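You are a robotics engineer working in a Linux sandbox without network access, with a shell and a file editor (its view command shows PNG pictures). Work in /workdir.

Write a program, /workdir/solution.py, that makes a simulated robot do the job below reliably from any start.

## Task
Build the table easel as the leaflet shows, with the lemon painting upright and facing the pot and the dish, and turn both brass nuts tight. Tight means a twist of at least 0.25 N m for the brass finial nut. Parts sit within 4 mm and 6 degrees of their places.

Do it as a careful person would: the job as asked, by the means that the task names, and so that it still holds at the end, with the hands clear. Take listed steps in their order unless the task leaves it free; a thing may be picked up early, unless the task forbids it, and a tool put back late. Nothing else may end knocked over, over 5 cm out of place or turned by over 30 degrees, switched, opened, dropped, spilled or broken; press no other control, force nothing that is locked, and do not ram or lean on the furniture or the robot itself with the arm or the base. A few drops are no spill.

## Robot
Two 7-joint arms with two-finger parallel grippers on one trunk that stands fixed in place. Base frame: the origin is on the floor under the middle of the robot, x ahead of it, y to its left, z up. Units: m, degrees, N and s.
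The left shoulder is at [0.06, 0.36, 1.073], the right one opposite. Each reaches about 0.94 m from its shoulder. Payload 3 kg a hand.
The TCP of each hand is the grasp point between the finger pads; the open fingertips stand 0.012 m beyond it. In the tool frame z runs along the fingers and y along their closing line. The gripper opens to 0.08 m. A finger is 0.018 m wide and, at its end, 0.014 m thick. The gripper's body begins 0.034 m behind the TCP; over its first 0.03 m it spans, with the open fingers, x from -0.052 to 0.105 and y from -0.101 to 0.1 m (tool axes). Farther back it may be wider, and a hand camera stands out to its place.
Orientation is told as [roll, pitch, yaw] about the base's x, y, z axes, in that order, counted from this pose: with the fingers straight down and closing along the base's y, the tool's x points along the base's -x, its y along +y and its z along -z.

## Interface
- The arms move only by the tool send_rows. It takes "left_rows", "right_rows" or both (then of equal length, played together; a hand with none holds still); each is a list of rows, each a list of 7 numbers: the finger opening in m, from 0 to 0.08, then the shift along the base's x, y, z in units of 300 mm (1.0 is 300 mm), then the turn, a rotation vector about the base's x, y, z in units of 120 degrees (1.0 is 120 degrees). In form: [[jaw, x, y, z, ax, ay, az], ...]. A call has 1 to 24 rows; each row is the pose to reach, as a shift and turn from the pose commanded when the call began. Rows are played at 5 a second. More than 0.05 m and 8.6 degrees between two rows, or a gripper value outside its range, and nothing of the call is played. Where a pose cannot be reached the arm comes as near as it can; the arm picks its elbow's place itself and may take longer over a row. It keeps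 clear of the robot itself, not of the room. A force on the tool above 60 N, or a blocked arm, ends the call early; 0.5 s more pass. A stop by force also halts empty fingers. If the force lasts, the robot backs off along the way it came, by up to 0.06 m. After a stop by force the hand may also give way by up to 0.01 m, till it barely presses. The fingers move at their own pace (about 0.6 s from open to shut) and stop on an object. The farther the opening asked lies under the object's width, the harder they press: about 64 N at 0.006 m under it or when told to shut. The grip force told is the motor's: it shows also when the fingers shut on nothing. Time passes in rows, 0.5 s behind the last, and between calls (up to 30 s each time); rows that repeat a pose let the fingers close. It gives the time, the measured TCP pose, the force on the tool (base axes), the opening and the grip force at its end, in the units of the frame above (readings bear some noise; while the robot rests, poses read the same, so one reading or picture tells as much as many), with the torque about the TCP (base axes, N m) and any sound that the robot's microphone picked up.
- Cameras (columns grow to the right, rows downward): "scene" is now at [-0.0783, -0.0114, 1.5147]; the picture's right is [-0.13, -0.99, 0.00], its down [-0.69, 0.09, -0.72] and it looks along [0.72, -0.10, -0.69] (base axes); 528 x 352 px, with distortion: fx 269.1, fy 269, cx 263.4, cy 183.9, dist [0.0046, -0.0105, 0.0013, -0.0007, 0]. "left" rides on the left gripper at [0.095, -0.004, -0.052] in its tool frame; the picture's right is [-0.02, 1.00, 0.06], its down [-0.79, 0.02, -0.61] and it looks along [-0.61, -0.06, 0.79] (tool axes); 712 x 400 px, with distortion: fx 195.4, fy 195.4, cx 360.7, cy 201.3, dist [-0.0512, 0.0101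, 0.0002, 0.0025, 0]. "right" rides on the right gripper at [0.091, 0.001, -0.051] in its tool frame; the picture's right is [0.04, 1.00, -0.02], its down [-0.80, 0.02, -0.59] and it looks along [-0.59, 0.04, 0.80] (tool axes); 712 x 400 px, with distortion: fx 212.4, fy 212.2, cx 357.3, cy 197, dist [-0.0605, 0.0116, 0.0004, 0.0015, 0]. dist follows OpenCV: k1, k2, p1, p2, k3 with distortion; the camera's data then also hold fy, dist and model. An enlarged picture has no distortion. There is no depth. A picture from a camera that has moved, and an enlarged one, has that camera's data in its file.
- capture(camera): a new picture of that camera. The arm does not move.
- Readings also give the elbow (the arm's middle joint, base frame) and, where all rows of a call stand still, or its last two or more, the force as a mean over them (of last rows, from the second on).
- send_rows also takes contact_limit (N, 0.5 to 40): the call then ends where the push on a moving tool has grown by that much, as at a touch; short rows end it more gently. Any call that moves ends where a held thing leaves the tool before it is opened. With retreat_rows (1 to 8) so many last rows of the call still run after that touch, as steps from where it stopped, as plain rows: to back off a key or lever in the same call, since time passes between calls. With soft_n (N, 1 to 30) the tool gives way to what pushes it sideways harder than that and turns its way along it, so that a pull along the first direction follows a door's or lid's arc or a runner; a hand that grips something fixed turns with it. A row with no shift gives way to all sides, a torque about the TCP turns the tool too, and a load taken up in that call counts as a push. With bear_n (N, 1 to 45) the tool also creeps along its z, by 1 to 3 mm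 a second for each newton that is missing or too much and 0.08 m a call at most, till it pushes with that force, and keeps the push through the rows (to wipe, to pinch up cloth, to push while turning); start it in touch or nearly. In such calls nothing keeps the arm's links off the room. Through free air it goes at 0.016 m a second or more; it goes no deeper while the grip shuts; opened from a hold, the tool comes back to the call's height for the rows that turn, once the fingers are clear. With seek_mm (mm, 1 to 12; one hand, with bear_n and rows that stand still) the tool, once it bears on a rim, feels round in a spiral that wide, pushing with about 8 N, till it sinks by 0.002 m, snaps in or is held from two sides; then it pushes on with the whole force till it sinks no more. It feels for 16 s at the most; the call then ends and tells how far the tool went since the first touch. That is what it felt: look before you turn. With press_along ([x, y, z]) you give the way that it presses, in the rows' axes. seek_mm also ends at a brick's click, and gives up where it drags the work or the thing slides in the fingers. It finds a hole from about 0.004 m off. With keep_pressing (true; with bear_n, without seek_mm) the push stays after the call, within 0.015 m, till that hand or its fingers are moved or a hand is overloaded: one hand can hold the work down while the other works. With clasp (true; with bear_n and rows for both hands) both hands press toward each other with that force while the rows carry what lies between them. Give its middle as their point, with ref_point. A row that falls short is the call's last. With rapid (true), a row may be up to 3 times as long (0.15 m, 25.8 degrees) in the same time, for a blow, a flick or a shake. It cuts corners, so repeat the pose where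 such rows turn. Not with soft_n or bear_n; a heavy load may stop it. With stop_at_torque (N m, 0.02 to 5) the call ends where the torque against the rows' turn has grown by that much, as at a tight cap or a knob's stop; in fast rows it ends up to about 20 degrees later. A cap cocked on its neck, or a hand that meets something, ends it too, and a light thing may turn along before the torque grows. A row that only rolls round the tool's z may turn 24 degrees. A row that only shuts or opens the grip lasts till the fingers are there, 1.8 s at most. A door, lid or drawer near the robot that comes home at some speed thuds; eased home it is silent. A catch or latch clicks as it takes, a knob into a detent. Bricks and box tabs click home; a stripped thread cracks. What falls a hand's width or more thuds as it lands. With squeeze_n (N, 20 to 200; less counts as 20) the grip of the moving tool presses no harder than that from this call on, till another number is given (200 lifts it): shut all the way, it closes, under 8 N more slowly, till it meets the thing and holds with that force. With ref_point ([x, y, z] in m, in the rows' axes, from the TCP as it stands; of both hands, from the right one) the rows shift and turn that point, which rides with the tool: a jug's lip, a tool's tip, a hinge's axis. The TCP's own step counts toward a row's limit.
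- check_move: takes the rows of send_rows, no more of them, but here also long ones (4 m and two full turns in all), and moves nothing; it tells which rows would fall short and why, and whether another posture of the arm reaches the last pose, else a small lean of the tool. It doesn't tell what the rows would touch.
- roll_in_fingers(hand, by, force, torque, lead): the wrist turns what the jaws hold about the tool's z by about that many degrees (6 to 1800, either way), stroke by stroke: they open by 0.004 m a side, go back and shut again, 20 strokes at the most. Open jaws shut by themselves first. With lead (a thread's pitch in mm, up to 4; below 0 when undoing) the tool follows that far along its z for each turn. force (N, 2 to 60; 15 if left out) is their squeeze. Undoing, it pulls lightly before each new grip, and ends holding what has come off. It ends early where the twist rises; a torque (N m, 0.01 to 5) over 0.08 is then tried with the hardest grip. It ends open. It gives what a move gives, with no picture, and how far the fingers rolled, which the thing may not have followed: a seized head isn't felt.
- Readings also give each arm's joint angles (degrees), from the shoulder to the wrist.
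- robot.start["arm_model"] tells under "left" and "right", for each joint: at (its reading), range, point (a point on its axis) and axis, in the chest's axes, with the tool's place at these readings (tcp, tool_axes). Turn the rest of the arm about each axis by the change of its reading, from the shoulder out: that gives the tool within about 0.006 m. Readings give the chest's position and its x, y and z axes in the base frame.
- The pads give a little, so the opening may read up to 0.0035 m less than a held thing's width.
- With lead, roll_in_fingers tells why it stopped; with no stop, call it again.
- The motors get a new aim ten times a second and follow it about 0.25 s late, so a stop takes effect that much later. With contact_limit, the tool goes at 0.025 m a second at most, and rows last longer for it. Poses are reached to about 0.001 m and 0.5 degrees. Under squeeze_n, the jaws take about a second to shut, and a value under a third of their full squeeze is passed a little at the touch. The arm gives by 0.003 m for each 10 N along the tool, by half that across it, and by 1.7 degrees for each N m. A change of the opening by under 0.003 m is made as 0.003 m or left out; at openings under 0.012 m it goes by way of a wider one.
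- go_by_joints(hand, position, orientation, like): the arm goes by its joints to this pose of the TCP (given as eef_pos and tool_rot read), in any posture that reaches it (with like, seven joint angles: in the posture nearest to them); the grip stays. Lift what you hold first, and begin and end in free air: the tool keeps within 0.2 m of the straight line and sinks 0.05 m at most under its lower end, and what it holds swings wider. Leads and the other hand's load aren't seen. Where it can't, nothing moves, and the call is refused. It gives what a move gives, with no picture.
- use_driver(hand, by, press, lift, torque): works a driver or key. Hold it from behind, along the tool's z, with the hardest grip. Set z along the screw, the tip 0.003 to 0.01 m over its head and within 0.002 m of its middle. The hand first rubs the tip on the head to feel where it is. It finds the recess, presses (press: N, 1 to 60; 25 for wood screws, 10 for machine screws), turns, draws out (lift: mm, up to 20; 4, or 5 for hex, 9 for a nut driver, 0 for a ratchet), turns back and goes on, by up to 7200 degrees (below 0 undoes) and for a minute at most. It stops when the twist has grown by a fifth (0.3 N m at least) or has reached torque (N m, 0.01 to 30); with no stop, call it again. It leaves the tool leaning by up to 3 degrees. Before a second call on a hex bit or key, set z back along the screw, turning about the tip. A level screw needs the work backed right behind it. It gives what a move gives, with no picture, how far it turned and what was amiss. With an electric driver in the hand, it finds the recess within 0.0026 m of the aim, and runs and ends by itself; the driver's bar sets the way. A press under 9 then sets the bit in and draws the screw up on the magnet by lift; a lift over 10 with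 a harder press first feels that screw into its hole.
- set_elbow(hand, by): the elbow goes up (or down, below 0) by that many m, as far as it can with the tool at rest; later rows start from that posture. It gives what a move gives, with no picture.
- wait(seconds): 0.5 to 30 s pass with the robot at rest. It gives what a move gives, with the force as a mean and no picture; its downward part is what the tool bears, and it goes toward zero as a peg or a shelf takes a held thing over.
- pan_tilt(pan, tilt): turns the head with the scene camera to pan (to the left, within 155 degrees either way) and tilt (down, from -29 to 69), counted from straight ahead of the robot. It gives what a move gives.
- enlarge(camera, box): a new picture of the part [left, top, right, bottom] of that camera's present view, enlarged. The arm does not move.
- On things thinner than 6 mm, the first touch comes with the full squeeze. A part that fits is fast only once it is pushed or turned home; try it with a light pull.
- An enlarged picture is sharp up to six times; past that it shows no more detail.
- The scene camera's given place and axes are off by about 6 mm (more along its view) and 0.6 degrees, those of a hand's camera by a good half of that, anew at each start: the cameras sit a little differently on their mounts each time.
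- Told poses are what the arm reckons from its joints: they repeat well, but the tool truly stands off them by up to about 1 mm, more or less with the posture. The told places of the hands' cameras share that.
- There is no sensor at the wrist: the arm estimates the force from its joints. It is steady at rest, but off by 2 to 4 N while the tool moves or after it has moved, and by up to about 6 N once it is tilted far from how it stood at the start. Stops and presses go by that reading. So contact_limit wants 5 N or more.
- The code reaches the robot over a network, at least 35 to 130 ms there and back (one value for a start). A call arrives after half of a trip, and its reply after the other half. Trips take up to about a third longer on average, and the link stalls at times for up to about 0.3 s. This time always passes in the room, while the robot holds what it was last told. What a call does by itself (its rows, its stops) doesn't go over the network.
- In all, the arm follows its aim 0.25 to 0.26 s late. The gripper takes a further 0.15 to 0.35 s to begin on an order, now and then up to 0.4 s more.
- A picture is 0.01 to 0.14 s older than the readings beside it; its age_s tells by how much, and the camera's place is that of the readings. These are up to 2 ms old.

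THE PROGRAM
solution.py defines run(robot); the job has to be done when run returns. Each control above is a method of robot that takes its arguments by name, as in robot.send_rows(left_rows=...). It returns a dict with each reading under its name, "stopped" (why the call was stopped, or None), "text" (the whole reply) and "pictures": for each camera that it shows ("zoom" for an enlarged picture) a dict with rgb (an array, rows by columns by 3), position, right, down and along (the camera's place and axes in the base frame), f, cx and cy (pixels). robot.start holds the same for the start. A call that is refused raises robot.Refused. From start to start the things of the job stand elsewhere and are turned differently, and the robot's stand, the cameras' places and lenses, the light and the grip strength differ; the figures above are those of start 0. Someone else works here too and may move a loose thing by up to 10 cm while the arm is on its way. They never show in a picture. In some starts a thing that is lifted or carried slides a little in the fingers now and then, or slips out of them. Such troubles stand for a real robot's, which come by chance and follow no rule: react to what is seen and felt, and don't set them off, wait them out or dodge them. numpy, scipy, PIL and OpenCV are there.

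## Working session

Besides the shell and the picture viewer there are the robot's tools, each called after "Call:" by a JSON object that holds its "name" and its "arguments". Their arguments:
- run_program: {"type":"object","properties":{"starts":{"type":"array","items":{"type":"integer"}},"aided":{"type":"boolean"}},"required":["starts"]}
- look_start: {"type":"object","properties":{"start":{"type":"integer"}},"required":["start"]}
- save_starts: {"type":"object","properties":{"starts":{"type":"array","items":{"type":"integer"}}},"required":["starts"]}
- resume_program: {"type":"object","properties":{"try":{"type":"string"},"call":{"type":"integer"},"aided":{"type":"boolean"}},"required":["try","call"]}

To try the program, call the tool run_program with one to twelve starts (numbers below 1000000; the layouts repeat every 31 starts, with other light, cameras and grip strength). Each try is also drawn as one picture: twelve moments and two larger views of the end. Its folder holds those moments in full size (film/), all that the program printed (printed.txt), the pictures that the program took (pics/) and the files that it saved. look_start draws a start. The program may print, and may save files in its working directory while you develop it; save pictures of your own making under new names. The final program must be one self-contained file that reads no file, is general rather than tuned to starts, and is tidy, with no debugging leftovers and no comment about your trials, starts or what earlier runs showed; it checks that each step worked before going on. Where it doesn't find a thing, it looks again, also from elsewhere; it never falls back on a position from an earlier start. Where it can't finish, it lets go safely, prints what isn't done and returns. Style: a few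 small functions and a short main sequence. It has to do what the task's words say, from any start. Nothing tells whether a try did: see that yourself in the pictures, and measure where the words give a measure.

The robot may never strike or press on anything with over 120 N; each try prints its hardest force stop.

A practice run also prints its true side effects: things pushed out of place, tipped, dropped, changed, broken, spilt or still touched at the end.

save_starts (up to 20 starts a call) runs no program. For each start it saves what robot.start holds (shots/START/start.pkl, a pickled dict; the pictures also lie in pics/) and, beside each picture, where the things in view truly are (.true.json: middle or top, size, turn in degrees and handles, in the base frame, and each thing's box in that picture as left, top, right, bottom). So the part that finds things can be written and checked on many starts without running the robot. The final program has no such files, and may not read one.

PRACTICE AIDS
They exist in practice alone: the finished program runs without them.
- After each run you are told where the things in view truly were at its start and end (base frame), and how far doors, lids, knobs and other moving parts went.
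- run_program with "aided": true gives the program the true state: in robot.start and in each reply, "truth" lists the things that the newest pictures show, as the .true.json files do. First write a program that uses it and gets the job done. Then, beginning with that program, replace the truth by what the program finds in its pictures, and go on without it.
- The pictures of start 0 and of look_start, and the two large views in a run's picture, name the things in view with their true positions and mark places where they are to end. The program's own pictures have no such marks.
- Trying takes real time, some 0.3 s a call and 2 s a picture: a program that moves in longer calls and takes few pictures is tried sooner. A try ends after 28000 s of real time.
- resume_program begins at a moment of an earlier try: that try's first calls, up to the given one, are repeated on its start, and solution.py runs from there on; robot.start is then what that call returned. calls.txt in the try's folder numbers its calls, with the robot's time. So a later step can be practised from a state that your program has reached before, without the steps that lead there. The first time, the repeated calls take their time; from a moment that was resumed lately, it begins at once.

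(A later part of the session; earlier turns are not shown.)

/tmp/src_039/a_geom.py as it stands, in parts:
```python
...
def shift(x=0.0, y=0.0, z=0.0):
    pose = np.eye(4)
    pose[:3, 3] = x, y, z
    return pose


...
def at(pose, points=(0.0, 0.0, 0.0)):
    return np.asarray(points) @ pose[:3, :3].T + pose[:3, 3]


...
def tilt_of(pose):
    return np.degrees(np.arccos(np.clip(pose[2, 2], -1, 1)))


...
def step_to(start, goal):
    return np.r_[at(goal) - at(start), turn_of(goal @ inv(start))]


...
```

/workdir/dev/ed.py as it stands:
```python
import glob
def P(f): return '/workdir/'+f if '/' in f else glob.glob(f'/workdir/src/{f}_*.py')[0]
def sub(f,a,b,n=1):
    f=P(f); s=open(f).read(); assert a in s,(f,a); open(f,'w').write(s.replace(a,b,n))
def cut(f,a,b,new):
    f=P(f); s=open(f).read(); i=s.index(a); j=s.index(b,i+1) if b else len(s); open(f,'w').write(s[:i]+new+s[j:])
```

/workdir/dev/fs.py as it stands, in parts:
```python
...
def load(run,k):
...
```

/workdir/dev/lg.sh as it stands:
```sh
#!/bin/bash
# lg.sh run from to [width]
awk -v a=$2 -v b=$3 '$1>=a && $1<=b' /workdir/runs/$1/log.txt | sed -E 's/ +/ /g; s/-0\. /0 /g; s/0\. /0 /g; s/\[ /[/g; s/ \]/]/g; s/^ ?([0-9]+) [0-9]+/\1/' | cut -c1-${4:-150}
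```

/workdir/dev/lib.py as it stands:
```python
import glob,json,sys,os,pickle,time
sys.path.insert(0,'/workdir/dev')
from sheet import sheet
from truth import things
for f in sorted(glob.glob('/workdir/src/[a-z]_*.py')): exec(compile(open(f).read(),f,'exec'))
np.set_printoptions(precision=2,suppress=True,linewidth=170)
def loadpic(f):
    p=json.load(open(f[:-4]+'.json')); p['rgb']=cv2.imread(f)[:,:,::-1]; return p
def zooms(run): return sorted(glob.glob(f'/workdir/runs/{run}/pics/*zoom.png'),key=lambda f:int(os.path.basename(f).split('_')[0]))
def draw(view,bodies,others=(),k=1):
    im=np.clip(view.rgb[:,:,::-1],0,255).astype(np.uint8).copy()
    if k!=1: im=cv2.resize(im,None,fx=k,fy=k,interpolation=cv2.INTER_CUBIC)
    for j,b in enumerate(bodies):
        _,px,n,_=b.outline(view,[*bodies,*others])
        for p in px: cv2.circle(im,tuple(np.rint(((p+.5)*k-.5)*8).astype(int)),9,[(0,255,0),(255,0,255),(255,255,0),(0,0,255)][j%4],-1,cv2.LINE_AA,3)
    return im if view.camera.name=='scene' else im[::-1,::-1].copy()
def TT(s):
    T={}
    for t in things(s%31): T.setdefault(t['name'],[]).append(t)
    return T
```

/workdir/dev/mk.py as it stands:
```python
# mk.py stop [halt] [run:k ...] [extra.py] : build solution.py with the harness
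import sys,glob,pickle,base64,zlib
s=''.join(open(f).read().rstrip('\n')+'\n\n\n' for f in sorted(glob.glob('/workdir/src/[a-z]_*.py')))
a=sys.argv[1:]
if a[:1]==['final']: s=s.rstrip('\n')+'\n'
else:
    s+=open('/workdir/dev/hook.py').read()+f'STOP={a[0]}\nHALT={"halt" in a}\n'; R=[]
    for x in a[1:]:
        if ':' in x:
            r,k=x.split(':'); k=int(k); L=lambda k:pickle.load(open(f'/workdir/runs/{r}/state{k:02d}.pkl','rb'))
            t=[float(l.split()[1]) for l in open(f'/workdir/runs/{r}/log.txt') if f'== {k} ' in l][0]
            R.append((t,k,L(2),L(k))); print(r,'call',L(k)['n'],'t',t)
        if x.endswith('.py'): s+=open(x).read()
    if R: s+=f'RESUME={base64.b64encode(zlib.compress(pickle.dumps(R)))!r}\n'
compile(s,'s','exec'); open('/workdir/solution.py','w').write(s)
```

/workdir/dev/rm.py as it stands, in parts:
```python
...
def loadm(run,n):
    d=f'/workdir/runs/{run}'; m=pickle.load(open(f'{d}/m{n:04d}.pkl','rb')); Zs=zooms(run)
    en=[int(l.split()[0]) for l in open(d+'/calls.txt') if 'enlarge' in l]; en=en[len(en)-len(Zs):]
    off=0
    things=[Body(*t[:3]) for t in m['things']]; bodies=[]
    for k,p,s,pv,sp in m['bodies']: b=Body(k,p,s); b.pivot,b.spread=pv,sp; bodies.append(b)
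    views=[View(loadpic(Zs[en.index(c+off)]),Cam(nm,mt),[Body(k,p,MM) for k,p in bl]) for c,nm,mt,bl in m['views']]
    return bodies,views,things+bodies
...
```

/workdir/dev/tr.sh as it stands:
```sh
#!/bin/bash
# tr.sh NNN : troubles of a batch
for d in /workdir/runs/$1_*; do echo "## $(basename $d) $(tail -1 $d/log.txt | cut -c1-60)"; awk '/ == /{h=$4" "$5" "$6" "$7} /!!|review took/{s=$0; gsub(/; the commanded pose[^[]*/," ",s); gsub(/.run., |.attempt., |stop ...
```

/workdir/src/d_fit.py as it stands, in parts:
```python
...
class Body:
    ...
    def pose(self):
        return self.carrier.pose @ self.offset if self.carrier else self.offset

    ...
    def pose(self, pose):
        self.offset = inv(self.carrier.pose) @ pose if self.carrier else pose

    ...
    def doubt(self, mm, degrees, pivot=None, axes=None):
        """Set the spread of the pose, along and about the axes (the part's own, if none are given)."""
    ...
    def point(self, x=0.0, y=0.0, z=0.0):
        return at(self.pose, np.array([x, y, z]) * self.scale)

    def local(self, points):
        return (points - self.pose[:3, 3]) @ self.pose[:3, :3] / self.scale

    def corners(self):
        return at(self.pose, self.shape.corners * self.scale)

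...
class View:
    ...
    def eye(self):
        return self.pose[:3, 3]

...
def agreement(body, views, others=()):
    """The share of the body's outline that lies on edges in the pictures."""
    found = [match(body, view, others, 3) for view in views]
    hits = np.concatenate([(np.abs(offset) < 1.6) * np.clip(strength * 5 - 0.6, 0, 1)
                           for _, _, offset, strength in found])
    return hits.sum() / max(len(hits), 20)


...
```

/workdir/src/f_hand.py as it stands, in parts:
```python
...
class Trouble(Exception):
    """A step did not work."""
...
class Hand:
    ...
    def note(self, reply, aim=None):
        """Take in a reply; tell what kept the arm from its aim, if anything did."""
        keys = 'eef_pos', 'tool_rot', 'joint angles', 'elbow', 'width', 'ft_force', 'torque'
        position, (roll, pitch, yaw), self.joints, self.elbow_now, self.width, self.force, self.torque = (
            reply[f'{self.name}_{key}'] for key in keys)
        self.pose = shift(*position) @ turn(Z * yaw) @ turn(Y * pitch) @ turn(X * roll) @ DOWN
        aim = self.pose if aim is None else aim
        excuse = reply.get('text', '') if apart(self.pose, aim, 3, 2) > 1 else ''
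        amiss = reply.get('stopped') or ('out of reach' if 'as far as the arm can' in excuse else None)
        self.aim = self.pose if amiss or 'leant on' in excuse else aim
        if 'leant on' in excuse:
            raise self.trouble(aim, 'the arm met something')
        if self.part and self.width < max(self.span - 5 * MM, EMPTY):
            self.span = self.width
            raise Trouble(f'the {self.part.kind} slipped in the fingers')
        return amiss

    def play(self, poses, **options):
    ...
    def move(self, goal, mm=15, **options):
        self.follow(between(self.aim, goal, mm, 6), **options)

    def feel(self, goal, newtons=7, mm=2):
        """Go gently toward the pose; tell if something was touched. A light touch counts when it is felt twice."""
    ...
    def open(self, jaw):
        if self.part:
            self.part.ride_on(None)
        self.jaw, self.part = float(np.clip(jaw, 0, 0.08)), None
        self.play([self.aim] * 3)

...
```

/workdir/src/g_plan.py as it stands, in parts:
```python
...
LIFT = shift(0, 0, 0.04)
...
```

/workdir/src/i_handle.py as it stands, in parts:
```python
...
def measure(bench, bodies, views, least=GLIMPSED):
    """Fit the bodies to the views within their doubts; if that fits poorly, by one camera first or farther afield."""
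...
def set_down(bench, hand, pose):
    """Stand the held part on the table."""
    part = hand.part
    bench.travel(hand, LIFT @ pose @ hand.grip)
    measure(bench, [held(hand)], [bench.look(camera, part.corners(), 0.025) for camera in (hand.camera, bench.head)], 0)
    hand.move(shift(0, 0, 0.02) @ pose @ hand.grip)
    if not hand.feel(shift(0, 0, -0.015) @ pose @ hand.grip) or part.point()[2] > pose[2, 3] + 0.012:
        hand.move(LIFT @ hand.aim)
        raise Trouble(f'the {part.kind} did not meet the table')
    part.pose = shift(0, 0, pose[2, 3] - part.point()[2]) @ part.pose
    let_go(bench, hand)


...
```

Call:
{"name": "run_program", "arguments": {"starts": [311,312,313,314,316,317,318,319,320,321]}}

```text
start 311: the program ran to its end; ended at 2015 s after 1198 calls; force stops 0; side effects: none; picture: runs/065_start311/film.png
truly, at the start (base frame, m): easel base middle [0.741, 0.011, 0.752], turned -101.0 degrees; easel upright middle [0.803, -0.167, 0.849], turned 107.0 degrees; easel brace middle [0.75, -0.183, 0.782], turned -73.0 degrees; ledge peg middle [0.63, -0.239, 0.743], turned 161.0 degrees; easel upright middle [0.819, -0.219, 0.849], turned 107.0 degrees; easel brace middle [0.765, -0.235, 0.782], turned -73.0 degrees; ledge peg middle [0.583, -0.199, 0.743], turned -75.0 degrees; easel ledge middle [0.803, 0.219, 0.747], turned 170.0 degrees; lemon painting middle [0.605, 0.224, 0.785], turned 94.0 degrees; dark clamp bar middle [0.796, 0.145, 0.746], turned 163.0 degrees; easel head rail middle [0.764, 0.339, 0.745], turned -4.0 degrees; blue water pot middle [0.687, -0.327, 0.758], turned -9.0 degrees; white paint dish middle [0.887, -0.286, 0.748], turned 3.0 degrees; brass finial nut middle [0.599,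 -0.078, 0.745], turned -107.0 degrees; brass finial nut middle [0.69, -0.377, 0.745], turned -88.0 degrees; slotted block middle [0.605, 0.224, 0.749], turned -86.0 degrees
truly, at the end (base frame, m): easel base middle [0.743, 0.01, 0.752], turned -101.0 degrees; easel upright middle [0.78, 0.076, 0.849], turned 77.0 degrees; easel brace middle [0.814, 0.069, 0.778], turned -101.0 degrees; ledge peg middle [0.747, -0.064, 0.814], turned -103.0 degrees; easel upright middle [0.752, -0.065, 0.849], turned -103.0 degrees; easel brace middle [0.786, -0.072, 0.778], turned -101.0 degrees; ledge peg middle [0.775, 0.077, 0.814], turned -103.0 degrees; easel ledge middle [0.767, 0.005, 0.825], turned 79.0 degrees; lemon painting middle [0.767, 0.005, 0.865], turned -101.0 degrees; dark clamp bar middle [0.766, 0.005, 0.91], turned -101.0 degrees; easel head rail middle [0.766, 0.005, 0.939], turned -101.0 degrees; blue water pot middle [0.694, 0.053, 0.777], turned -31.0 degrees; white paint dish middle [0.681, -0.008, 0.767], turned 22.0 degrees; brass finial nut middle [0.78, 0.076, 0.951], turned -77.0 degrees; brass finial nut middle [0.752, -0.065, 0.951], turned -121.0 degrees; slotted block middle [0.606, 0.224, 0.749], turned -86.0 degrees

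start 312: the program ran to its end; ended at 1942 s after 1151 calls; force stops 0; side effects: none; picture: runs/065_start312/film.png
truly, at the start (base frame, m): easel base middle [0.701, 0.014, 0.745], turned -89.0 degrees; easel upright middle [0.892, -0.192, 0.839], turned 78.0 degrees; easel brace middle [0.839, -0.18, 0.775], turned -102.0 degrees; ledge peg middle [0.736, -0.352, 0.737], turned -38.0 degrees; easel upright middle [0.881, -0.243, 0.839], turned 78.0 degrees; easel brace middle [0.828, -0.231, 0.775], turned 77.0 degrees; ledge peg middle [0.669, -0.127, 0.737], turned 172.0 degrees; easel ledge middle [0.798, 0.253, 0.74], turned -7.0 degrees; lemon painting middle [0.592, 0.24, 0.778], turned 79.0 degrees; dark clamp bar middle [0.77, 0.156, 0.74], turned -8.0 degrees; easel head rail middle [0.745, 0.35, 0.739], turned -19.0 degrees; blue water pot middle [0.646, -0.292, 0.752], turned 15.0 degrees; white paint dish middle [0.723, -0.234, 0.741], turned -41.0 degrees; brass finial nut middle [0.563, -0.194, 0.739], turned -99.0 degrees; brass finial nut middle [0.653, -0.209, 0.739], turned -114.0 degrees; slotted block middle [0.592, 0.24, 0.742], turned -101.0 degrees
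truly, at the end (base frame, m): easel base middle [0.701, 0.014, 0.745], turned -90.0 degrees; easel upright middle [0.725, -0.056, 0.839], turned -91.0 degrees; easel brace middle [0.759, -0.056, 0.771], turned -89.0 degrees; ledge peg middle [0.72, -0.056, 0.806], turned -91.0 degrees; easel upright middle [0.724, 0.084, 0.839], turned -91.0 degrees; easel brace middle [0.757, 0.084, 0.771], turned -89.0 degrees; ledge peg middle [0.719, 0.084, 0.806], turned -91.0 degrees; easel ledge middle [0.725, 0.014, 0.817], turned -89.0 degrees; lemon painting middle [0.725, 0.014, 0.855], turned -89.0 degrees; dark clamp bar middle [0.724, 0.014, 0.899], turned -89.0 degrees; easel head rail middle [0.725, 0.014, 0.927], turned -89.0 degrees; blue water pot middle [0.645, 0.045, 0.77], turned -14.0 degrees; white paint dish middle [0.645, -0.015, 0.76], turned -56.0 degrees; brass finial nut middle [0.724, 0.084, 0.939], turned -24.0 degrees; brass finial nut middle [0.725, -0.056, 0.939], turned -102.0 degrees

start 313: the program ran to its end; ended at 2091 s after 1248 calls; force stops 0; side effects: none; picture: runs/065_start313/film.png
truly, at the start (base frame, m): easel base middle [0.726, 0.083, 0.757], turned -75.0 degrees; easel upright middle [0.877, -0.062, 0.851], turned 109.0 degrees; easel brace middle [0.826, -0.079, 0.787], turned -71.0 degrees; ledge peg middle [0.638, -0.279, 0.749], turned -32.0 degrees; easel upright middle [0.894, -0.111, 0.851], turned 109.0 degrees; easel brace middle [0.843, -0.128, 0.787], turned -71.0 degrees; ledge peg middle [0.595, 0.024, 0.749], turned 143.0 degrees; easel ledge middle [0.762, 0.444, 0.753], turned 175.0 degrees; lemon painting middle [0.579, 0.29, 0.79], turned 127.0 degrees; dark clamp bar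 middle [0.751, 0.239, 0.752], turned -157.0 degrees; easel head rail middle [0.762, 0.319, 0.751], turned 4.0 degrees; blue water pot middle [0.742, -0.155, 0.764], turned 12.0 degrees; white paint dish middle [0.721, -0.238, 0.753], turned -31.0 degrees; brass finial nut middle [0.72, -0.106, 0.751], turned -117.0 degrees; brass finial nut middle [0.603, -0.152, 0.751], turned -69.0 degrees; slotted block middle [0.579, 0.29, 0.754], turned -53.0 degrees
truly, at the end (base frame, m): easel base middle [0.726, 0.081, 0.757], turned -76.0 degrees; easel upright middle [0.733, 0.155, 0.851], turned -78.0 degrees; easel brace middle [0.798, 0.027, 0.783], turned -76.0 degrees; ledge peg middle [0.76, 0.018, 0.817], turned -78.0 degrees; easel upright middle [0.765, 0.019, 0.851], turned -78.0 degrees; easel brace middle [0.765, 0.163, 0.783], turned -77.0 degrees; ledge peg middle [0.728, 0.153, 0.817], turned -78.0 degrees; easel ledge middle [0.749, 0.086, 0.829], turned -76.0 degrees; lemon painting middle [0.75, 0.086, 0.867], turned -76.0 degrees; dark clamp bar middle [0.749, 0.086, 0.91], turned 104.0 degrees; easel head rail middle [0.749, 0.087, 0.938], turned -76.0 degrees; blue water pot middle [0.666, 0.099, 0.782], turned -5.0 degrees; white paint dish middle [0.68, 0.041, 0.772], turned -45.0 degrees; brass finial nut middle [0.733, 0.155, 0.95], turned -53.0 degrees; brass finial nut middle [0.765, 0.019, 0.95], turned -47.0 degrees; slotted block middle [0.579, 0.29, 0.754], turned -53.0 degrees

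start 314: the program ran to its end; ended at 1799 s after 1040 calls; force stops 0; side effects: none; picture: runs/065_start314/film.png
truly, at the start (base frame, m): easel base middle [0.773, -0.005, 0.753], turned -79.0 degrees; easel upright middle [0.774, -0.187, 0.85], turned 76.0 degrees; easel brace middle [0.72, -0.174, 0.783], turned -104.0 degrees; ledge peg middle [0.593, -0.322, 0.744], turned -153.0 degrees; easel upright middle [0.761, -0.239, 0.85], turned 76.0 degrees; easel brace middle [0.707, -0.226, 0.783], turned -104.0 degrees; ledge peg middle [0.569, -0.142, 0.744], turned -45.0 degrees; easel ledge middle [0.775, 0.137, 0.748], turned 9.0 degrees; lemon painting middle [0.631, 0.186, 0.786], turned 99.0 degrees; dark clamp bar middle [0.777, 0.219, 0.747], turned -9.0 degrees; easel head rail middle [0.74, 0.289, 0.746], turned -22.0 degrees; blue water pot middle [0.72, -0.365, 0.759], turned 29.0 degrees; white paint dish middle [0.675, -0.302, 0.749], turned -27.0 degrees; brass finial nut middle [0.628, -0.07, 0.746], turned -88.0 degrees; brass finial nut middle [0.829, -0.307, 0.746], turned -109.0 degrees; slotted block middle [0.631, 0.186, 0.75], turned -81.0 degrees
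truly, at the end (base frame, m): easel base middle [0.774, -0.006, 0.753], turned -80.0 degrees; easel upright middle [0.811, -0.072, 0.85], turned 99.0 degrees; easel brace middle [0.845, -0.066, 0.78], turned -80.0 degrees; ledge peg middle [0.78, 0.069, 0.815], turned -81.0 degrees; easel upright middle [0.785, 0.07, 0.85], turned 99.0 degrees; easel brace middle [0.819, 0.076, 0.78], turned -80.0 degrees; ledge peg middle [0.805, -0.073, 0.815], turned -81.0 degrees; easel ledge middle [0.798, -0.001, 0.827], turned -80.0 degrees; lemon painting middle [0.798, -0.001, 0.866], turned -80.0 degrees; dark clamp bar middle [0.798, -0.001, 0.911], turned -80.0 degrees; easel head rail middle [0.798, -0.001, 0.94], turned -79.0 degrees; blue water pot middle [0.713, 0.017, 0.779], turned 16.0 degrees; white paint dish middle [0.723, -0.044, 0.768], turned -16.0 degrees; brass finial nut middle [0.785, 0.07, 0.952], turned 20.0 degrees; brass finial nut middle [0.811, -0.072, 0.952], turned -56.0 degrees

start 316: the program ran to its end; ended at 2062 s after 1181 calls; force stops 0; side effects: none; picture: runs/065_start316/film.png
truly, at the start (base frame, m): easel base middle [0.782, 0.079, 0.76], turned -90.0 degrees; easel upright middle [0.854, -0.08, 0.856], turned 86.0 degrees; easel brace middle [0.799, -0.077, 0.79], turned -94.0 degrees; ledge peg middle [0.585, 0.035, 0.751], turned -104.0 degrees; easel upright middle [0.851, -0.134, 0.856], turned 86.0 degrees; easel brace middle [0.795, -0.13, 0.79], turned -94.0 degrees; ledge peg middle [0.62, -0.106, 0.751], turned -120.0 degrees; easel ledge middle [0.682, 0.255, 0.755], turned 3.0 degrees; lemon painting middle [0.598, 0.356, 0.793], turned 103.0 degrees; dark clamp bar middle [0.757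, 0.336, 0.754], turned 19.0 degrees; easel head rail middle [0.78, 0.441, 0.753], turned 2.0 degrees; blue water pot middle [0.709, -0.232, 0.766], turned 23.0 degrees; white paint dish middle [0.715, -0.089, 0.756], turned 3.0 degrees; brass finial nut middle [0.843, -0.264, 0.753], turned -94.0 degrees; brass finial nut middle [0.644, -0.284, 0.753], turned -129.0 degrees; slotted block middle [0.598, 0.356, 0.757], turned -77.0 degrees
truly, at the end (base frame, m): easel base middle [0.782, 0.078, 0.76], turned -91.0 degrees; easel upright middle [0.805, 0.006, 0.856], turned -92.0 degrees; easel brace middle [0.839, 0.006, 0.786], turned -91.0 degrees; ledge peg middle [0.801, 0.15, 0.822], turned -92.0 degrees; easel upright middle [0.806, 0.15, 0.856], turned -92.0 degrees; easel brace middle [0.841, 0.149, 0.786], turned -91.0 degrees; ledge peg middle [0.799, 0.006, 0.822], turned -92.0 degrees; easel ledge middle [0.806, 0.078, 0.833], turned -91.0 degrees; lemon painting middle [0.806, 0.078, 0.872], turned -90.0 degrees; dark clamp bar middle [0.806, 0.078, 0.917], turned -91.0 degrees; easel head rail middle [0.805, 0.078, 0.946], turned -90.0 degrees; blue water pot middle [0.726, 0.112, 0.785], turned 2.0 degrees; white paint dish middle [0.724, 0.05, 0.775], turned 32.0 degrees; brass finial nut middle [0.805, 0.006, 0.958], turned 149.0 degrees; brass finial nut middle [0.806, 0.15, 0.958], turned 87.0 degrees; slotted block middle [0.598, 0.356, 0.757], turned -77.0 degrees

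start 317: the program ran to its end; ended at 2036 s after 1208 calls; force stops 0; side effects: none; picture: runs/065_start317/film.png
truly, at the start (base frame, m): easel base middle [0.764, -0.025, 0.743], turned -72.0 degrees; easel upright middle [0.843, -0.19, 0.839], turned 76.0 degrees; easel brace middle [0.79, -0.177, 0.773], turned -104.0 degrees; ledge peg middle [0.594, -0.069, 0.735], turned -112.0 degrees; easel upright middle [0.83, -0.242, 0.839], turned 76.0 degrees; easel brace middle [0.777, -0.228, 0.773], turned -104.0 degrees; ledge peg middle [0.829, -0.343, 0.735], turned 31.0 degrees; easel ledge middle [0.798, 0.26, 0.738], turned 162.0 degrees; lemon painting middle [0.619, 0.205, 0.776], turned 88.0 degrees; dark clamp bar middle [0.815, 0.147, 0.738], turned -176.0 degrees; easel head rail middle [0.799, 0.339, 0.737], turned -26.0 degrees; blue water pot middle [0.677, -0.342, 0.75], turned -19.0 degrees; white paint dish middle [0.582, -0.15, 0.739], turned 20.0 degrees; brass finial nut middle [0.613, -0.206, 0.737], turned -56.0 degrees; brass finial nut middle [0.581, -0.359, 0.737], turned -122.0 degrees; slotted block middle [0.619, 0.205, 0.74], turned -92.0 degrees
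truly, at the end (base frame, m): easel base middle [0.765, -0.026, 0.743], turned -73.0 degrees; easel upright middle [0.808, -0.087, 0.839], turned -75.0 degrees; easel brace middle [0.799, 0.059, 0.77], turned -73.0 degrees; ledge peg middle [0.761, 0.047, 0.804], turned -75.0 degrees; easel upright middle [0.766, 0.049, 0.839], turned 105.0 degrees; easel brace middle [0.841, -0.076, 0.77], turned -73.0 degrees; ledge peg middle [0.803, -0.088, 0.804], turned -75.0 degrees; easel ledge middle [0.788, -0.019, 0.816], turned 107.0 degrees; lemon painting middle [0.788, -0.018, 0.854], turned -73.0 degrees; dark clamp bar middle [0.787, -0.019, 0.898], turned 107.0 degrees; easel head rail middle [0.788, -0.019, 0.927], turned -73.0 degrees; blue water pot middle [0.703, -0.011, 0.769], turned -62.0 degrees; white paint dish middle [0.721, -0.07, 0.758], turned -18.0 degrees; brass finial nut middle [0.808, -0.087, 0.939], turned 37.0 degrees; brass finial nut middle [0.766, 0.049, 0.939], turned 65.0 degrees

start 318: the program ran to its end; ended at 2037 s after 1210 calls; force stops 1, the hardest at 60 N; side effects: none; picture: runs/065_start318/film.png
truly, at the start (base frame, m): easel base middle [0.744, -0.038, 0.759], turned -88.0 degrees; easel upright middle [0.75, -0.23, 0.859], turned 68.0 degrees; easel brace middle [0.697, -0.208, 0.79], turned -112.0 degrees; ledge peg middle [0.596, -0.292, 0.75], turned 33.0 degrees; easel upright middle [0.729, -0.281, 0.859], turned -21.0 degrees; easel brace middle [0.676, -0.259, 0.79], turned -112.0 degrees; ledge peg middle [0.566, -0.228, 0.75], turned -74.0 degrees; easel ledge middle [0.772, 0.132, 0.754], turned -9.0 degrees; lemon painting middle [0.618, 0.243, 0.793], turned 118.0 degrees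; dark clamp bar middle [0.828, 0.204, 0.753], turned -7.0 degrees; easel head rail middle [0.837, 0.295, 0.752], turned -7.0 degrees; blue water pot middle [0.648, -0.351, 0.766], turned -1.0 degrees; white paint dish middle [0.882, -0.363, 0.755], turned 11.0 degrees; brass finial nut middle [0.549, -0.311, 0.752], turned -60.0 degrees; brass finial nut middle [0.558, -0.157, 0.752], turned -98.0 degrees; slotted block middle [0.618, 0.243, 0.756], turned -62.0 degrees
truly, at the end (base frame, m): easel base middle [0.744, -0.037, 0.759], turned -89.0 degrees; easel upright middle [0.77, -0.111, 0.859], turned 90.0 degrees; easel brace middle [0.806, -0.11, 0.787], turned -89.0 degrees; ledge peg middle [0.765, -0.111, 0.823], turned -90.0 degrees; easel upright middle [0.767, 0.038, 0.859], turned 90.0 degrees; easel brace middle [0.803, 0.039, 0.787], turned -89.0 degrees; ledge peg middle [0.762, 0.038, 0.823], turned -90.0 degrees; easel ledge middle [0.769, -0.036, 0.835], turned -89.0 degrees; lemon painting middle [0.77, -0.036, 0.876], turned -89.0 degrees; dark clamp bar middle [0.769, -0.036, 0.922], turned -89.0 degrees; easel head rail middle [0.769, -0.036, 0.952], turned -89.0 degrees; blue water pot middle [0.685, -0.004, 0.786], turned -21.0 degrees; white paint dish middle [0.686, -0.067, 0.775], turned 42.0 degrees; brass finial nut middle [0.77, -0.11, 0.965], turned 106.0 degrees; brass finial nut middle [0.767, 0.038, 0.965], turned 39.0 degrees; slotted block middle [0.617, 0.243, 0.756], turned -62.0 degrees

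start 319: the program ran to its end; ended at 1869 s after 1092 calls; force stops 0; side effects: none; picture: runs/065_start319/film.png
truly, at the start (base frame, m): easel base middle [0.745, -0.046, 0.749], turned -71.0 degrees; easel upright middle [0.813, -0.227, 0.848], turned 77.0 degrees; easel brace middle [0.758, -0.213, 0.781], turned -103.0 degrees; ledge peg middle [0.663, -0.271, 0.741], turned -21.0 degrees; easel upright middle [0.8, -0.28, 0.848], turned 77.0 degrees; easel brace middle [0.745, -0.267, 0.781], turned -103.0 degrees; ledge peg middle [0.578, -0.224, 0.741], turned -92.0 degrees; easel ledge middle [0.783, 0.125, 0.744], turned 2.0 degrees; lemon painting middle [0.593, 0.234, 0.783], turned 97.0 degrees; dark clamp bar middle [0.752, 0.236, 0.744], turned 4.0 degrees; easel head rail middle [0.759, 0.346, 0.743], turned -11.0 degrees; blue water pot middle [0.683, -0.356, 0.756], turned -1.0 degrees; white paint dish middle [0.901, -0.307, 0.745], turned -11.0 degrees; brass finial nut middle [0.601, -0.271, 0.743], turned -137.0 degrees; brass finial nut middle [0.565, -0.112, 0.743], turned -47.0 degrees; slotted block middle [0.593, 0.234, 0.746], turned -83.0 degrees
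truly, at the end (base frame, m): easel base middle [0.745, -0.046, 0.749], turned -72.0 degrees; easel upright middle [0.79, -0.108, 0.848], turned 106.0 degrees; easel brace middle [0.824, -0.098, 0.777], turned -72.0 degrees; ledge peg middle [0.785, -0.11, 0.813], turned -74.0 degrees; easel upright middle [0.746, 0.031, 0.848], turned 106.0 degrees; easel brace middle [0.78, 0.042, 0.777], turned -72.0 degrees; ledge peg middle [0.741, 0.03, 0.813], turned -74.0 degrees; easel ledge middle [0.768, -0.038, 0.824], turned -73.0 degrees; lemon painting middle [0.769, -0.039, 0.864], turned -73.0 degrees; dark clamp bar middle [0.768, -0.039, 0.91], turned -72.0 degrees; easel head rail middle [0.768, -0.038, 0.94], turned -73.0 degrees; blue water pot middle [0.679, -0.032, 0.776], turned -2.0 degrees; white paint dish middle [0.699, -0.092, 0.765], turned 16.0 degrees; brass finial nut middle [0.79, -0.108, 0.952], turned -115.0 degrees; brass finial nut middle [0.746, 0.031, 0.952], turned 0.0 degrees; slotted block middle [0.593, 0.234, 0.746], turned -83.0 degrees

start 320: the program ran to its end; ended at 2020 s after 1217 calls; force stops 0; side effects: none; picture: runs/065_start320/film.png
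truly, at the start (base frame, m): easel base middle [0.707, -0.015, 0.744], turned -82.0 degrees; easel upright middle [0.961, -0.168, 0.839], turned 71.0 degrees; easel brace middle [0.91, -0.15, 0.774], turned -109.0 degrees; ledge peg middle [0.652, -0.174, 0.736], turned -99.0 degrees; easel upright middle [0.944, -0.217, 0.839], turned 71.0 degrees; easel brace middle [0.893, -0.2, 0.774], turned -109.0 degrees; ledge peg middle [0.583, -0.195, 0.736], turned -102.0 degrees; easel ledge middle [0.779, 0.232, 0.74], turned 4.0 degrees; lemon painting middle [0.616, 0.239, 0.777], turned 122.0 degrees; dark clamp bar middle [0.784, 0.164, 0.739], turned 7.0 degrees; easel head rail middle [0.804, 0.331, 0.738], turned -29.0 degrees; blue water pot middle [0.808, -0.187, 0.751], turned -4.0 degrees; white paint dish middle [0.573, -0.265, 0.741], turned -44.0 degrees; brass finial nut middle [0.573, -0.123, 0.738], turned -87.0 degrees; brass finial nut middle [0.718, -0.279, 0.738], turned -78.0 degrees; slotted block middle [0.616, 0.239, 0.741], turned -58.0 degrees
truly, at the end (base frame, m): easel base middle [0.708, -0.015, 0.744], turned -82.0 degrees; easel upright middle [0.741, -0.082, 0.839], turned -84.0 degrees; easel brace middle [0.774, -0.077, 0.771], turned -82.0 degrees; ledge peg middle [0.736, -0.082, 0.805], turned -84.0 degrees; easel upright middle [0.721, 0.057, 0.839], turned -84.0 degrees; easel brace middle [0.755, 0.062, 0.771], turned -82.0 degrees; ledge peg middle [0.716, 0.057, 0.805], turned -84.0 degrees; easel ledge middle [0.731, -0.012, 0.816], turned -82.0 degrees; lemon painting middle [0.732, -0.012, 0.855], turned -82.0 degrees; dark clamp bar middle [0.731, -0.012, 0.898], turned -82.0 degrees; easel head rail middle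 [0.732, -0.012, 0.926], turned -82.0 degrees; blue water pot middle [0.648, 0.008, 0.77], turned -56.0 degrees; white paint dish middle [0.656, -0.051, 0.759], turned -66.0 degrees; brass finial nut middle [0.721, 0.057, 0.939], turned 177.0 degrees; brass finial nut middle [0.741, -0.081, 0.939], turned 177.0 degrees

start 321: the program ran to its end; ended at 276 s after 196 calls; force stops 0; side effects: easel post is still touched; picture: runs/065_start321/film.png
truly, at the start (base frame, m): easel base middle [0.724, -0.038, 0.762], turned -87.0 degrees; easel upright middle [0.872, -0.25, 0.86], turned 165.0 degrees; easel brace middle [0.817, -0.238, 0.793], turned -102.0 degrees; ledge peg middle [0.701, -0.193, 0.753], turned -17.0 degrees; easel upright middle [0.861, -0.303, 0.86], turned 78.0 degrees; easel brace middle [0.806, -0.292, 0.793], turned -102.0 degrees; ledge peg middle [0.574, -0.285, 0.753], turned 164.0 degrees; easel ledge middle [0.773, 0.184, 0.757], turned -5.0 degrees; lemon painting middle [0.609, 0.229, 0.796], turned 100.0 degrees; dark clamp bar middle [0.804, 0.115, 0.757], turned 8.0 degrees; easel head rail middle [0.81, 0.289, 0.756], turned -23.0 degrees; blue water pot middle [0.716, -0.415, 0.769], turned 9.0 degrees; white paint dish middle [0.698, -0.29, 0.758], turned 5.0 degrees; brass finial nut middle [0.598, -0.368, 0.756], turned -110.0 degrees; brass finial nut middle [0.582, -0.179, 0.756], turned -123.0 degrees; slotted block middle [0.609, 0.229, 0.759], turned -80.0 degrees
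truly, at the end (base frame, m): easel base middle [0.623, -0.053, 0.762], turned -140.0 degrees; easel upright middle [0.872, -0.251, 0.86], turned 165.0 degrees; easel brace middle [0.817, -0.239, 0.793], turned -102.0 degrees; ledge peg middle [0.543, -0.419, 0.753], turned 0.0 degrees; easel upright middle [0.618, -0.441, 0.895], turned 120.0 degrees; easel brace middle [0.806, -0.292, 0.793], turned -102.0 degrees; ledge peg middle [0.574, -0.285, 0.753], turned 164.0 degrees; easel ledge middle [0.773, 0.184, 0.757], turned -5.0 degrees; lemon painting middle [0.609, 0.229, 0.796], turned 100.0 degrees; dark clamp bar middle [0.804, 0.115, 0.757], turned 8.0 degrees; easel head rail middle [0.81, 0.289, 0.756], turned -23.0 degrees; blue water pot middle [0.716, -0.415, 0.769], turned 9.0 degrees; white paint dish middle [0.698, -0.29, 0.758], turned 5.0 degrees; brass finial nut middle [0.598, -0.368, 0.756], turned -110.0 degrees; brass finial nut middle [0.541, -0.22, 0.756], turned -134.0 degrees; parts block middle [0.835, -0.27, 0.764], turned -102.0 degrees
Stopped: the upright did not meet the table. Not done: upright, upright, brace, brace, peg, peg, ledge, painting, clamp, rail, nut, nut, dish, pot
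```

```bash
cd /workdir/dev; ./tr.sh 065; ./lg.sh 065_start321 125 9999 200
```

```text
## 065_start311 1198  2015 END elb 0.3771 real 2584 cpu 140
[9 fit peg 1] 562 815 !! the peg slipped in the fingers [set_in, travel, swing, note]
   600 851 review took 10 new [(peg, array([558.4, -30.1, 768.8]), 0)] missing []
## 065_start312 1151  1942 END elb 0.3791 real 2431 cpu 132
## 065_start313 1248  2091 END elb 0.4422 real 2606 cpu 157
[10 fit ledge 0] 707 1080 !! the ledge is not where it should be [fetch, lift, take, measure]
   741 1114 review took 10 new [(ledge, array([696.1, 492.5, 745.5]), 0)] missing []
## 065_start314 1040  1799 END elb 0.3759 real 2220 cpu 112
## 065_start316 1181  2062 END elb 0.3892 real 2523 cpu 165
## 065_start317 1208  2036 END elb 0.3861 real 2616 cpu 148
[6 fit brace 1] 336 482 !! right hand: the arm met something [set_down, feel, play, note]
## 065_start318 1210  2036 END elb 0.373 real 2460 cpu 139
[2 slide_base real 153] 105 160 !! the base did not follow the hand [<module>, slide_base]
[8 fit peg -1] 370 507 !! the peg is not where it should be [put_aside, lift, take, measure]
   404 538 review took 10 new [(peg, array([ 588.8, -159.3, 749.9]), 0)] missing []
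## 065_start319 1092  1868 END elb 0.3791 real 2559 cpu 118
## 065_start320 1217  2019 END elb 0.3801 real 2356 cpu 141
## 065_start321  196   276 END elb 0.3602 real 334 cpu 39
[3 fit upright -1] 140 221 !! the upright slipped in the fingers [set_in, travel, swing, note]
   147 228 !! the upright did not meet the table [free_hands, park, set_down]
   154 235 !! the upright did not meet the table [free_hands, park, set_down]
   161 241 !! the upright did not meet the table [free_hands, park, set_down]
[4 free_hands real 296] 174 255 !! the upright did not meet the table [free_hands, park, set_down]
   181 262 !! the upright did not meet the table [free_hands, park, set_down]
   189 270 !! the upright did not meet the table [free_hands, park, set_down]
   196 276 !! the upright did not meet the table [free_hands, park, set_down]
132 meas | upr [-0.3 0.9 0 0.2 0.1 -0.2] a95
134 feel right False short [-0.3 0 0.5] F [0.8, 0.2, 1.5]
135 grip right upright 15.4/15.4 [0.1 -0.6 185.9] [-8.9 -4.5 -29.7 0] 60.9
140 !! TROUBLE the upright slipped in the fingers ['set_in', 'travel', 'swing', 'note']
140 free_hands
140 park 
144 meas | upr [8.2 4.7 2.3 1.6 -2.5 0.3] a66,69
146 feel right True short [-1.3 0.4 -48.1] F [1.2, 0.9, 2.5]
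147 !! TROUBLE the upright did not meet the table ['attempt', 'free_hands', 'park', 'set_down']
147 free_hands
147 park 
151 meas | upr [1.2 0.9 0.1 0.2 -0.4 0.1] a66,71
153 feel right True short [-1.1 -0.2 -47.7] F [2.4, 0.4, 1.4]
154 !! TROUBLE the upright did not meet the table ['attempt', 'free_hands', 'park', 'set_down']
154 free_hands
154 park 
158 meas | upr [-2.3 -0.9 4.8 -0.3 0.9 0.1] a66,64
160 feel right True short [-3.4 -1.1 -51.9] F [1.0, 1.4, 1.5]
161 !! TROUBLE the upright did not meet the table ['attempt', 'free_hands', 'park', 'set_down']
161 == 4 free_hands real 296 cpu 37
166 free_hands
166 park 
171 meas | upr [-7.8 -0.2 -6.8 0 2.7 -0.1] a68,84
173 feel right True short [-0.7 1.1 -44.7] F [1.8, -0.5, 1.5]
174 !! TROUBLE the upright did not meet the table ['attempt', 'free_hands', 'park', 'set_down']
174 free_hands
174 park 
178 meas | upr [-7.4 0 -0.3 0 2.6 -0.1] a65,83
180 feel right True short [-0.4 0.3 -44.] F [1.8, -0.6, 2.9]
181 !! TROUBLE the upright did not meet the table ['attempt', 'free_hands', 'park', 'set_down']
181 free_hands
181 park 
186 meas | upr [-5. -2.4 0.1 -0.8 1.5 -0.1] a63,80
188 feel right True short [-1.3 0.6 -43.7] F [0.3, 1.6, 4.5]
189 !! TROUBLE the upright did not meet the table ['attempt', 'free_hands', 'park', 'set_down']
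189 free_hands
189 park 
193 meas | upr [-3.2 -0.9 0 -0.2 1.1 0.5] a62,83
195 feel right True short [-0.3 1.1 -43.3] F [1.6, 0.5, 3.8]
196 !! TROUBLE the upright did not meet the table ['attempt', 'free_hands', 'park', 'set_down']
196 END elb 0.3602 real 334 cpu 39
```

View /workdir/runs/065_start321/film.png

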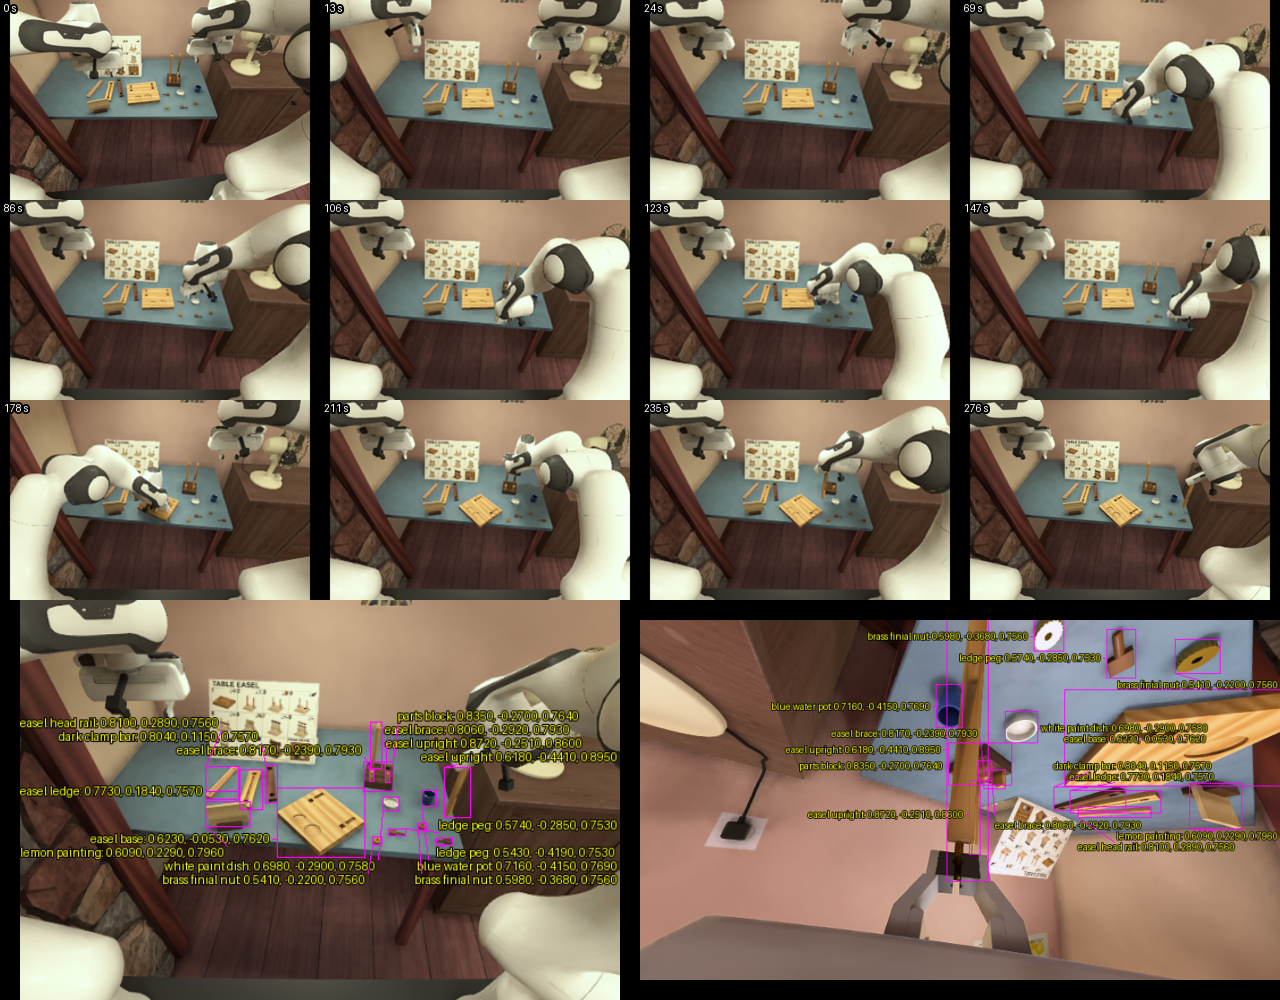

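```bash
cd /workdir/dev; cat rm.py; python - <<'EOF'
import pickle
f=open('/workdir/runs/065_start321/arm.pkl','rb')
while True:
    try: n,o=pickle.load(f)
    except EOFError: break
    if 135<=n<=147: print(n,o['right_eef_pos'],o['right_tool_rot'],o['right_width'],o['right_ft_force'])
EOF
./lg.sh 065_start317 325 345 220; ./lg.sh 065_start318 90 106 220
```

```text
# offline replay of measurements
from lib import *
class Cam:
    def __init__(s,n,m): s.name=n; s.mount=m
def loadm(run,n):
    d=f'/workdir/runs/{run}'; m=pickle.load(open(f'{d}/m{n:04d}.pkl','rb')); Zs=zooms(run)
    en=[int(l.split()[0]) for l in open(d+'/calls.txt') if 'enlarge' in l]; en=en[len(en)-len(Zs):]
    off=0
    things=[Body(*t[:3]) for t in m['things']]; bodies=[]
    for k,p,s,pv,sp in m['bodies']: b=Body(k,p,s); b.pivot,b.spread=pv,sp; bodies.append(b)
    views=[View(loadpic(Zs[en.index(c+off)]),Cam(nm,mt),[Body(k,p,MM) for k,p in bl]) for c,nm,mt,bl in m['views']]
    return bodies,views,things+bodies
def crop(v,bodies,things,p,k=3,w=712,h=400):
    im=draw(v,bodies,things,k); im=im if v.camera.name=='scene' else im[::-1,::-1]
    im=cv2.getRectSubPix(np.ascontiguousarray(im),(w,h),tuple(v.project(p)*k)); return im if v.camera.name=='scene' else im[::-1,::-1].copy()
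if __name__=='__main__':
    ims=[]
    for n in sys.argv[2:]:
        b,vs,t=loadm(sys.argv[1],int(n))
        for x in b: search(x,vs,t)
        refine(b,vs,t)
        ims+=[crop(v,b,t,b[0].point(0,0,8),2.5) for v in vs[::len(vs)//2]]
    sheet(ims,'/tmp/s.jpg',2)
135 [0.8614, -0.3027, 0.935] [0.2, -30.0, -9.0] 0.0154 [0.8, 0.4, 1.3]
136 [0.8609, -0.303, 0.9751] [0.2, -30.0, -9.0] 0.0139 [1.8, -0.6, -1.8]
137 [0.8604, -0.3033, 1.0549] [0.1, -29.9, -9.0] 0.0139 [1.8, 0.4, -0.7]
138 [0.8541, -0.2921, 1.0547] [-1.9, -27.7, -3.0] 0.0139 [0.9, -1.0, 0.7]
139 [0.8276, -0.2468, 1.0551] [-5.7, -18.8, 19.6] 0.0139 [1.7, -0.1, -1.1]
140 [0.8018, -0.203, 1.0548] [-3.8, -12.2, 41.5] 0.0035 [1.0, -0.8, 0.8]
141 [0.7004, -0.2006, 0.97] [-0.1, -30.0, 30.1] 0.0035 [3.0, 1.1, 0.5]
142 [0.7006, -0.2003, 0.9701] [-0.1, -30.0, 30.2] 0.0035 [3.0, 1.0, 0.5]
145 [0.7015, -0.1999, 0.9613] [-0.3, -28.2, 30.2] 0.0041 [0.6, 1.2, 22.3]
146 [0.7014, -0.2001, 0.9611] [0.0, -27.9, 30.0] 0.0041 [1.2, 0.9, 2.5]
147 [0.6994, -0.1994, 1.0003] [0.2, -27.3, 29.9] 0.0041 [1.4, 0.2, -0.9]
325 meas | bra [-0.9 -0.2 0 0 0 -0.3] a99
327 feel right False short [0.1 0.1 -0.2] F [0.9, -1.0, 0.5]
328 grip right brace 11.2/11.4 [0 -12. 33.1] [-14.3 -1.5 -4.7 0] 57.2
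334 meas | bra [1.6 0 0 -0.2 -0.9 -0.1] a96,87
336 > send_rows the right forearm leant on something, up to 7 N
336 !! TROUBLE right hand: the arm met something ['set_down', 'feel', 'play', 'note']
336 free_hands
336 park 
342 meas | bra [-0.1 -0.1 0.1 -0.2 0.2 -0.2] a97,92
345 feel right True short [-0.9 0.3 -14.7] F [1.0, -1.2, 0.8]
91 feel left True short [0.1 0.5 -5.] F [-2.2, 0.6, -1.3]
92 grip left base 15.6/16.9 [-4.2 -59.2 6.1] [1.8 0 -0.1 0] 64.9
105 !! TROUBLE the base did not follow the hand ['<module>', 'run', 'attempt', 'slide_base']
105 free_hands
```

View /workdir/runs/065_start321/m0144.jpg

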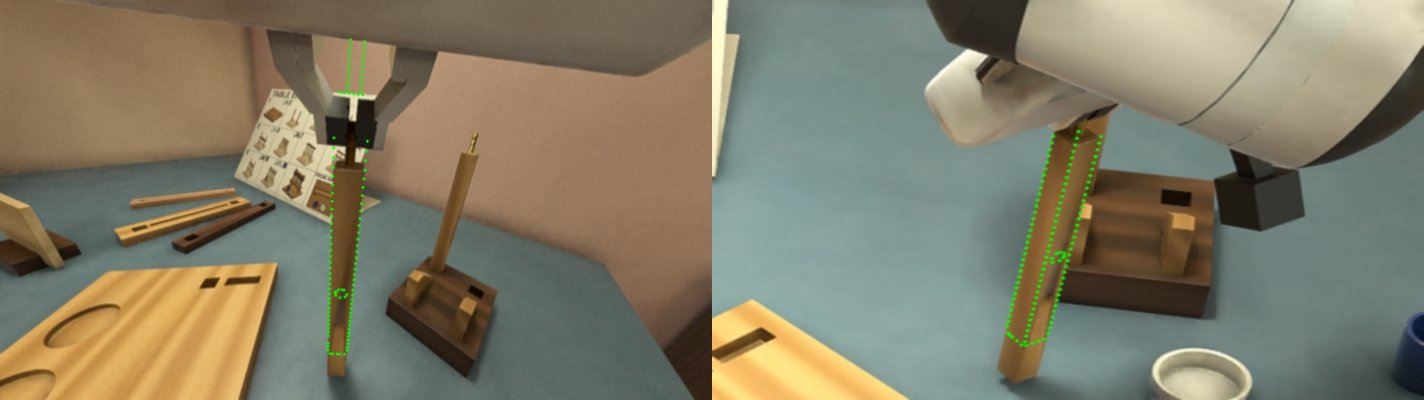

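```bash
cd /workdir/dev; cat > t1.py <<'EOF'
from rm import *
run='065_start321'
for n in (144,151,171,186):
  for name in ('old','wide','sunk'):
    b,vs,t=loadm(run,n); b=b[0]; H=pickle.load(open(f'/workdir/runs/{run}/m{n:04d}.pkl','rb'))['hands'][1]
    B=type('B',(),{'things':t}); p0=b.pose
    if name=='wide': b.doubt([3,3,15],2,at(H),np.eye(4))
    if name=='sunk': b.pose=shift(0,0,-.015)@b.pose; b.doubt([3,3,12],2,at(H),np.eye(4))
    measure(B,[b],vs,0)
    print(n,name,step_to(p0,b.pose)*[1e3,1e3,1e3,1,1,1],[round(agreement(b,[v],t),2) for v in vs],b.local(at(H)),round(tilt_of(b.pose),1))
EOF
python t1.py
```

```text
144 old [ 8.22  4.67  2.3   1.56 -2.49  0.34] [np.float32(0.66), np.float32(0.69)] [  0.25  -0.25 183.71] 2.8
144 wide [  9.01   5.3  -19.32   1.51  -2.46   2.02] [np.float32(0.84), np.float32(0.69)] [  0.09  -0.13 206.  ] 2.7
144 sunk [  8.93   5.35 -29.79   1.5   -2.39   2.08] [np.float32(0.88), np.float32(0.82)] [  0.08  -0.44 216.76] 2.7
151 old [ 1.17  0.91  0.12  0.25 -0.43  0.07] [np.float32(0.66), np.float32(0.71)] [  0.04  -0.33 183.59] 0.4
151 wide [ 1.11  0.97 -3.97  0.22 -0.41  0.89] [np.float32(0.64), np.float32(0.71)] [ -0.09  -0.27 187.79] 0.4
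151 sunk [  0.73   0.94 -31.87   0.17  -0.29   1.67] [np.float32(0.91), np.float32(0.87)] [ -0.17  -0.34 216.52] 0.2
171 old [-7.78 -0.24 -6.77 -0.01  2.73 -0.07] [np.float32(0.68), np.float32(0.84)] [  0.32   0.93 185.77] 2.9
171 wide [ -8.47  -0.25 -17.58  -0.     2.74  -0.48] [np.float32(0.73), np.float32(0.84)] [  0.39   0.83 196.93] 2.9
171 sunk [ -8.46  -0.28 -21.32  -0.01   2.71  -0.49] [np.float32(0.76), np.float32(0.83)] [  0.38   0.93 200.78] 2.9
186 old [-5.   -2.35  0.07 -0.78  1.46 -0.07] [np.float32(0.63), np.float32(0.8)] [  0.1    1.32 186.14] 1.6
186 wide [ -5.37  -2.54 -19.16  -0.77   1.43   0.25] [np.float32(0.84), np.float32(0.81)] [  0.06   1.33 205.94] 1.6
186 sunk [ -5.55  -2.65 -28.01  -0.77   1.42   0.14] [np.float32(0.89), np.float32(0.92)] [  0.06   1.36 215.06] 1.6
```

```bash
cd /workdir/dev; cat > e.py <<'EOF'
from ed import *
sub('f',"""            self.span = self.width
            raise Trouble(f'the {self.part.kind} slipped in the fingers')
        return amiss
""",'''            raise self.slip()
        return amiss

    def slip(self):
        """The trouble when the fingers have closed further: at best they still hold the part by its top."""
        self.span, sunk = self.width, max(self.part.corners()[:, 2].max() - self.pose[2, 3], 0)
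        self.part.pose = shift(0, 0, -sunk) @ self.part.pose
        return Trouble(f'the {self.part.kind} slipped in the fingers')
''')
sub('i',"""    if not hand.feel(shift(0, 0, -0.015) @ pose @ hand.grip) or part.point()[2] > pose[2, 3] + 0.012:
        hand.move(LIFT @ hand.aim)
        raise Trouble(f'the {part.kind} did not meet the table')
    part.pose = shift(0, 0, pose[2, 3] - part.point()[2]) @ part.pose
""","""    touched = hand.feel(shift(0, 0, -0.015) @ pose @ hand.grip)
    early = part.point()[2] - pose[2, 3]
    part.pose = shift(0, 0, -early) @ part.pose
    if not touched or early > 0.012:
        hand.move(LIFT @ hand.aim)
        raise Trouble(f'the {part.kind} did not meet the table')
""")
EOF
python e.py; python mk.py 4 065_start321:3
```

```text
065_start321 call 123 t 195.0
```

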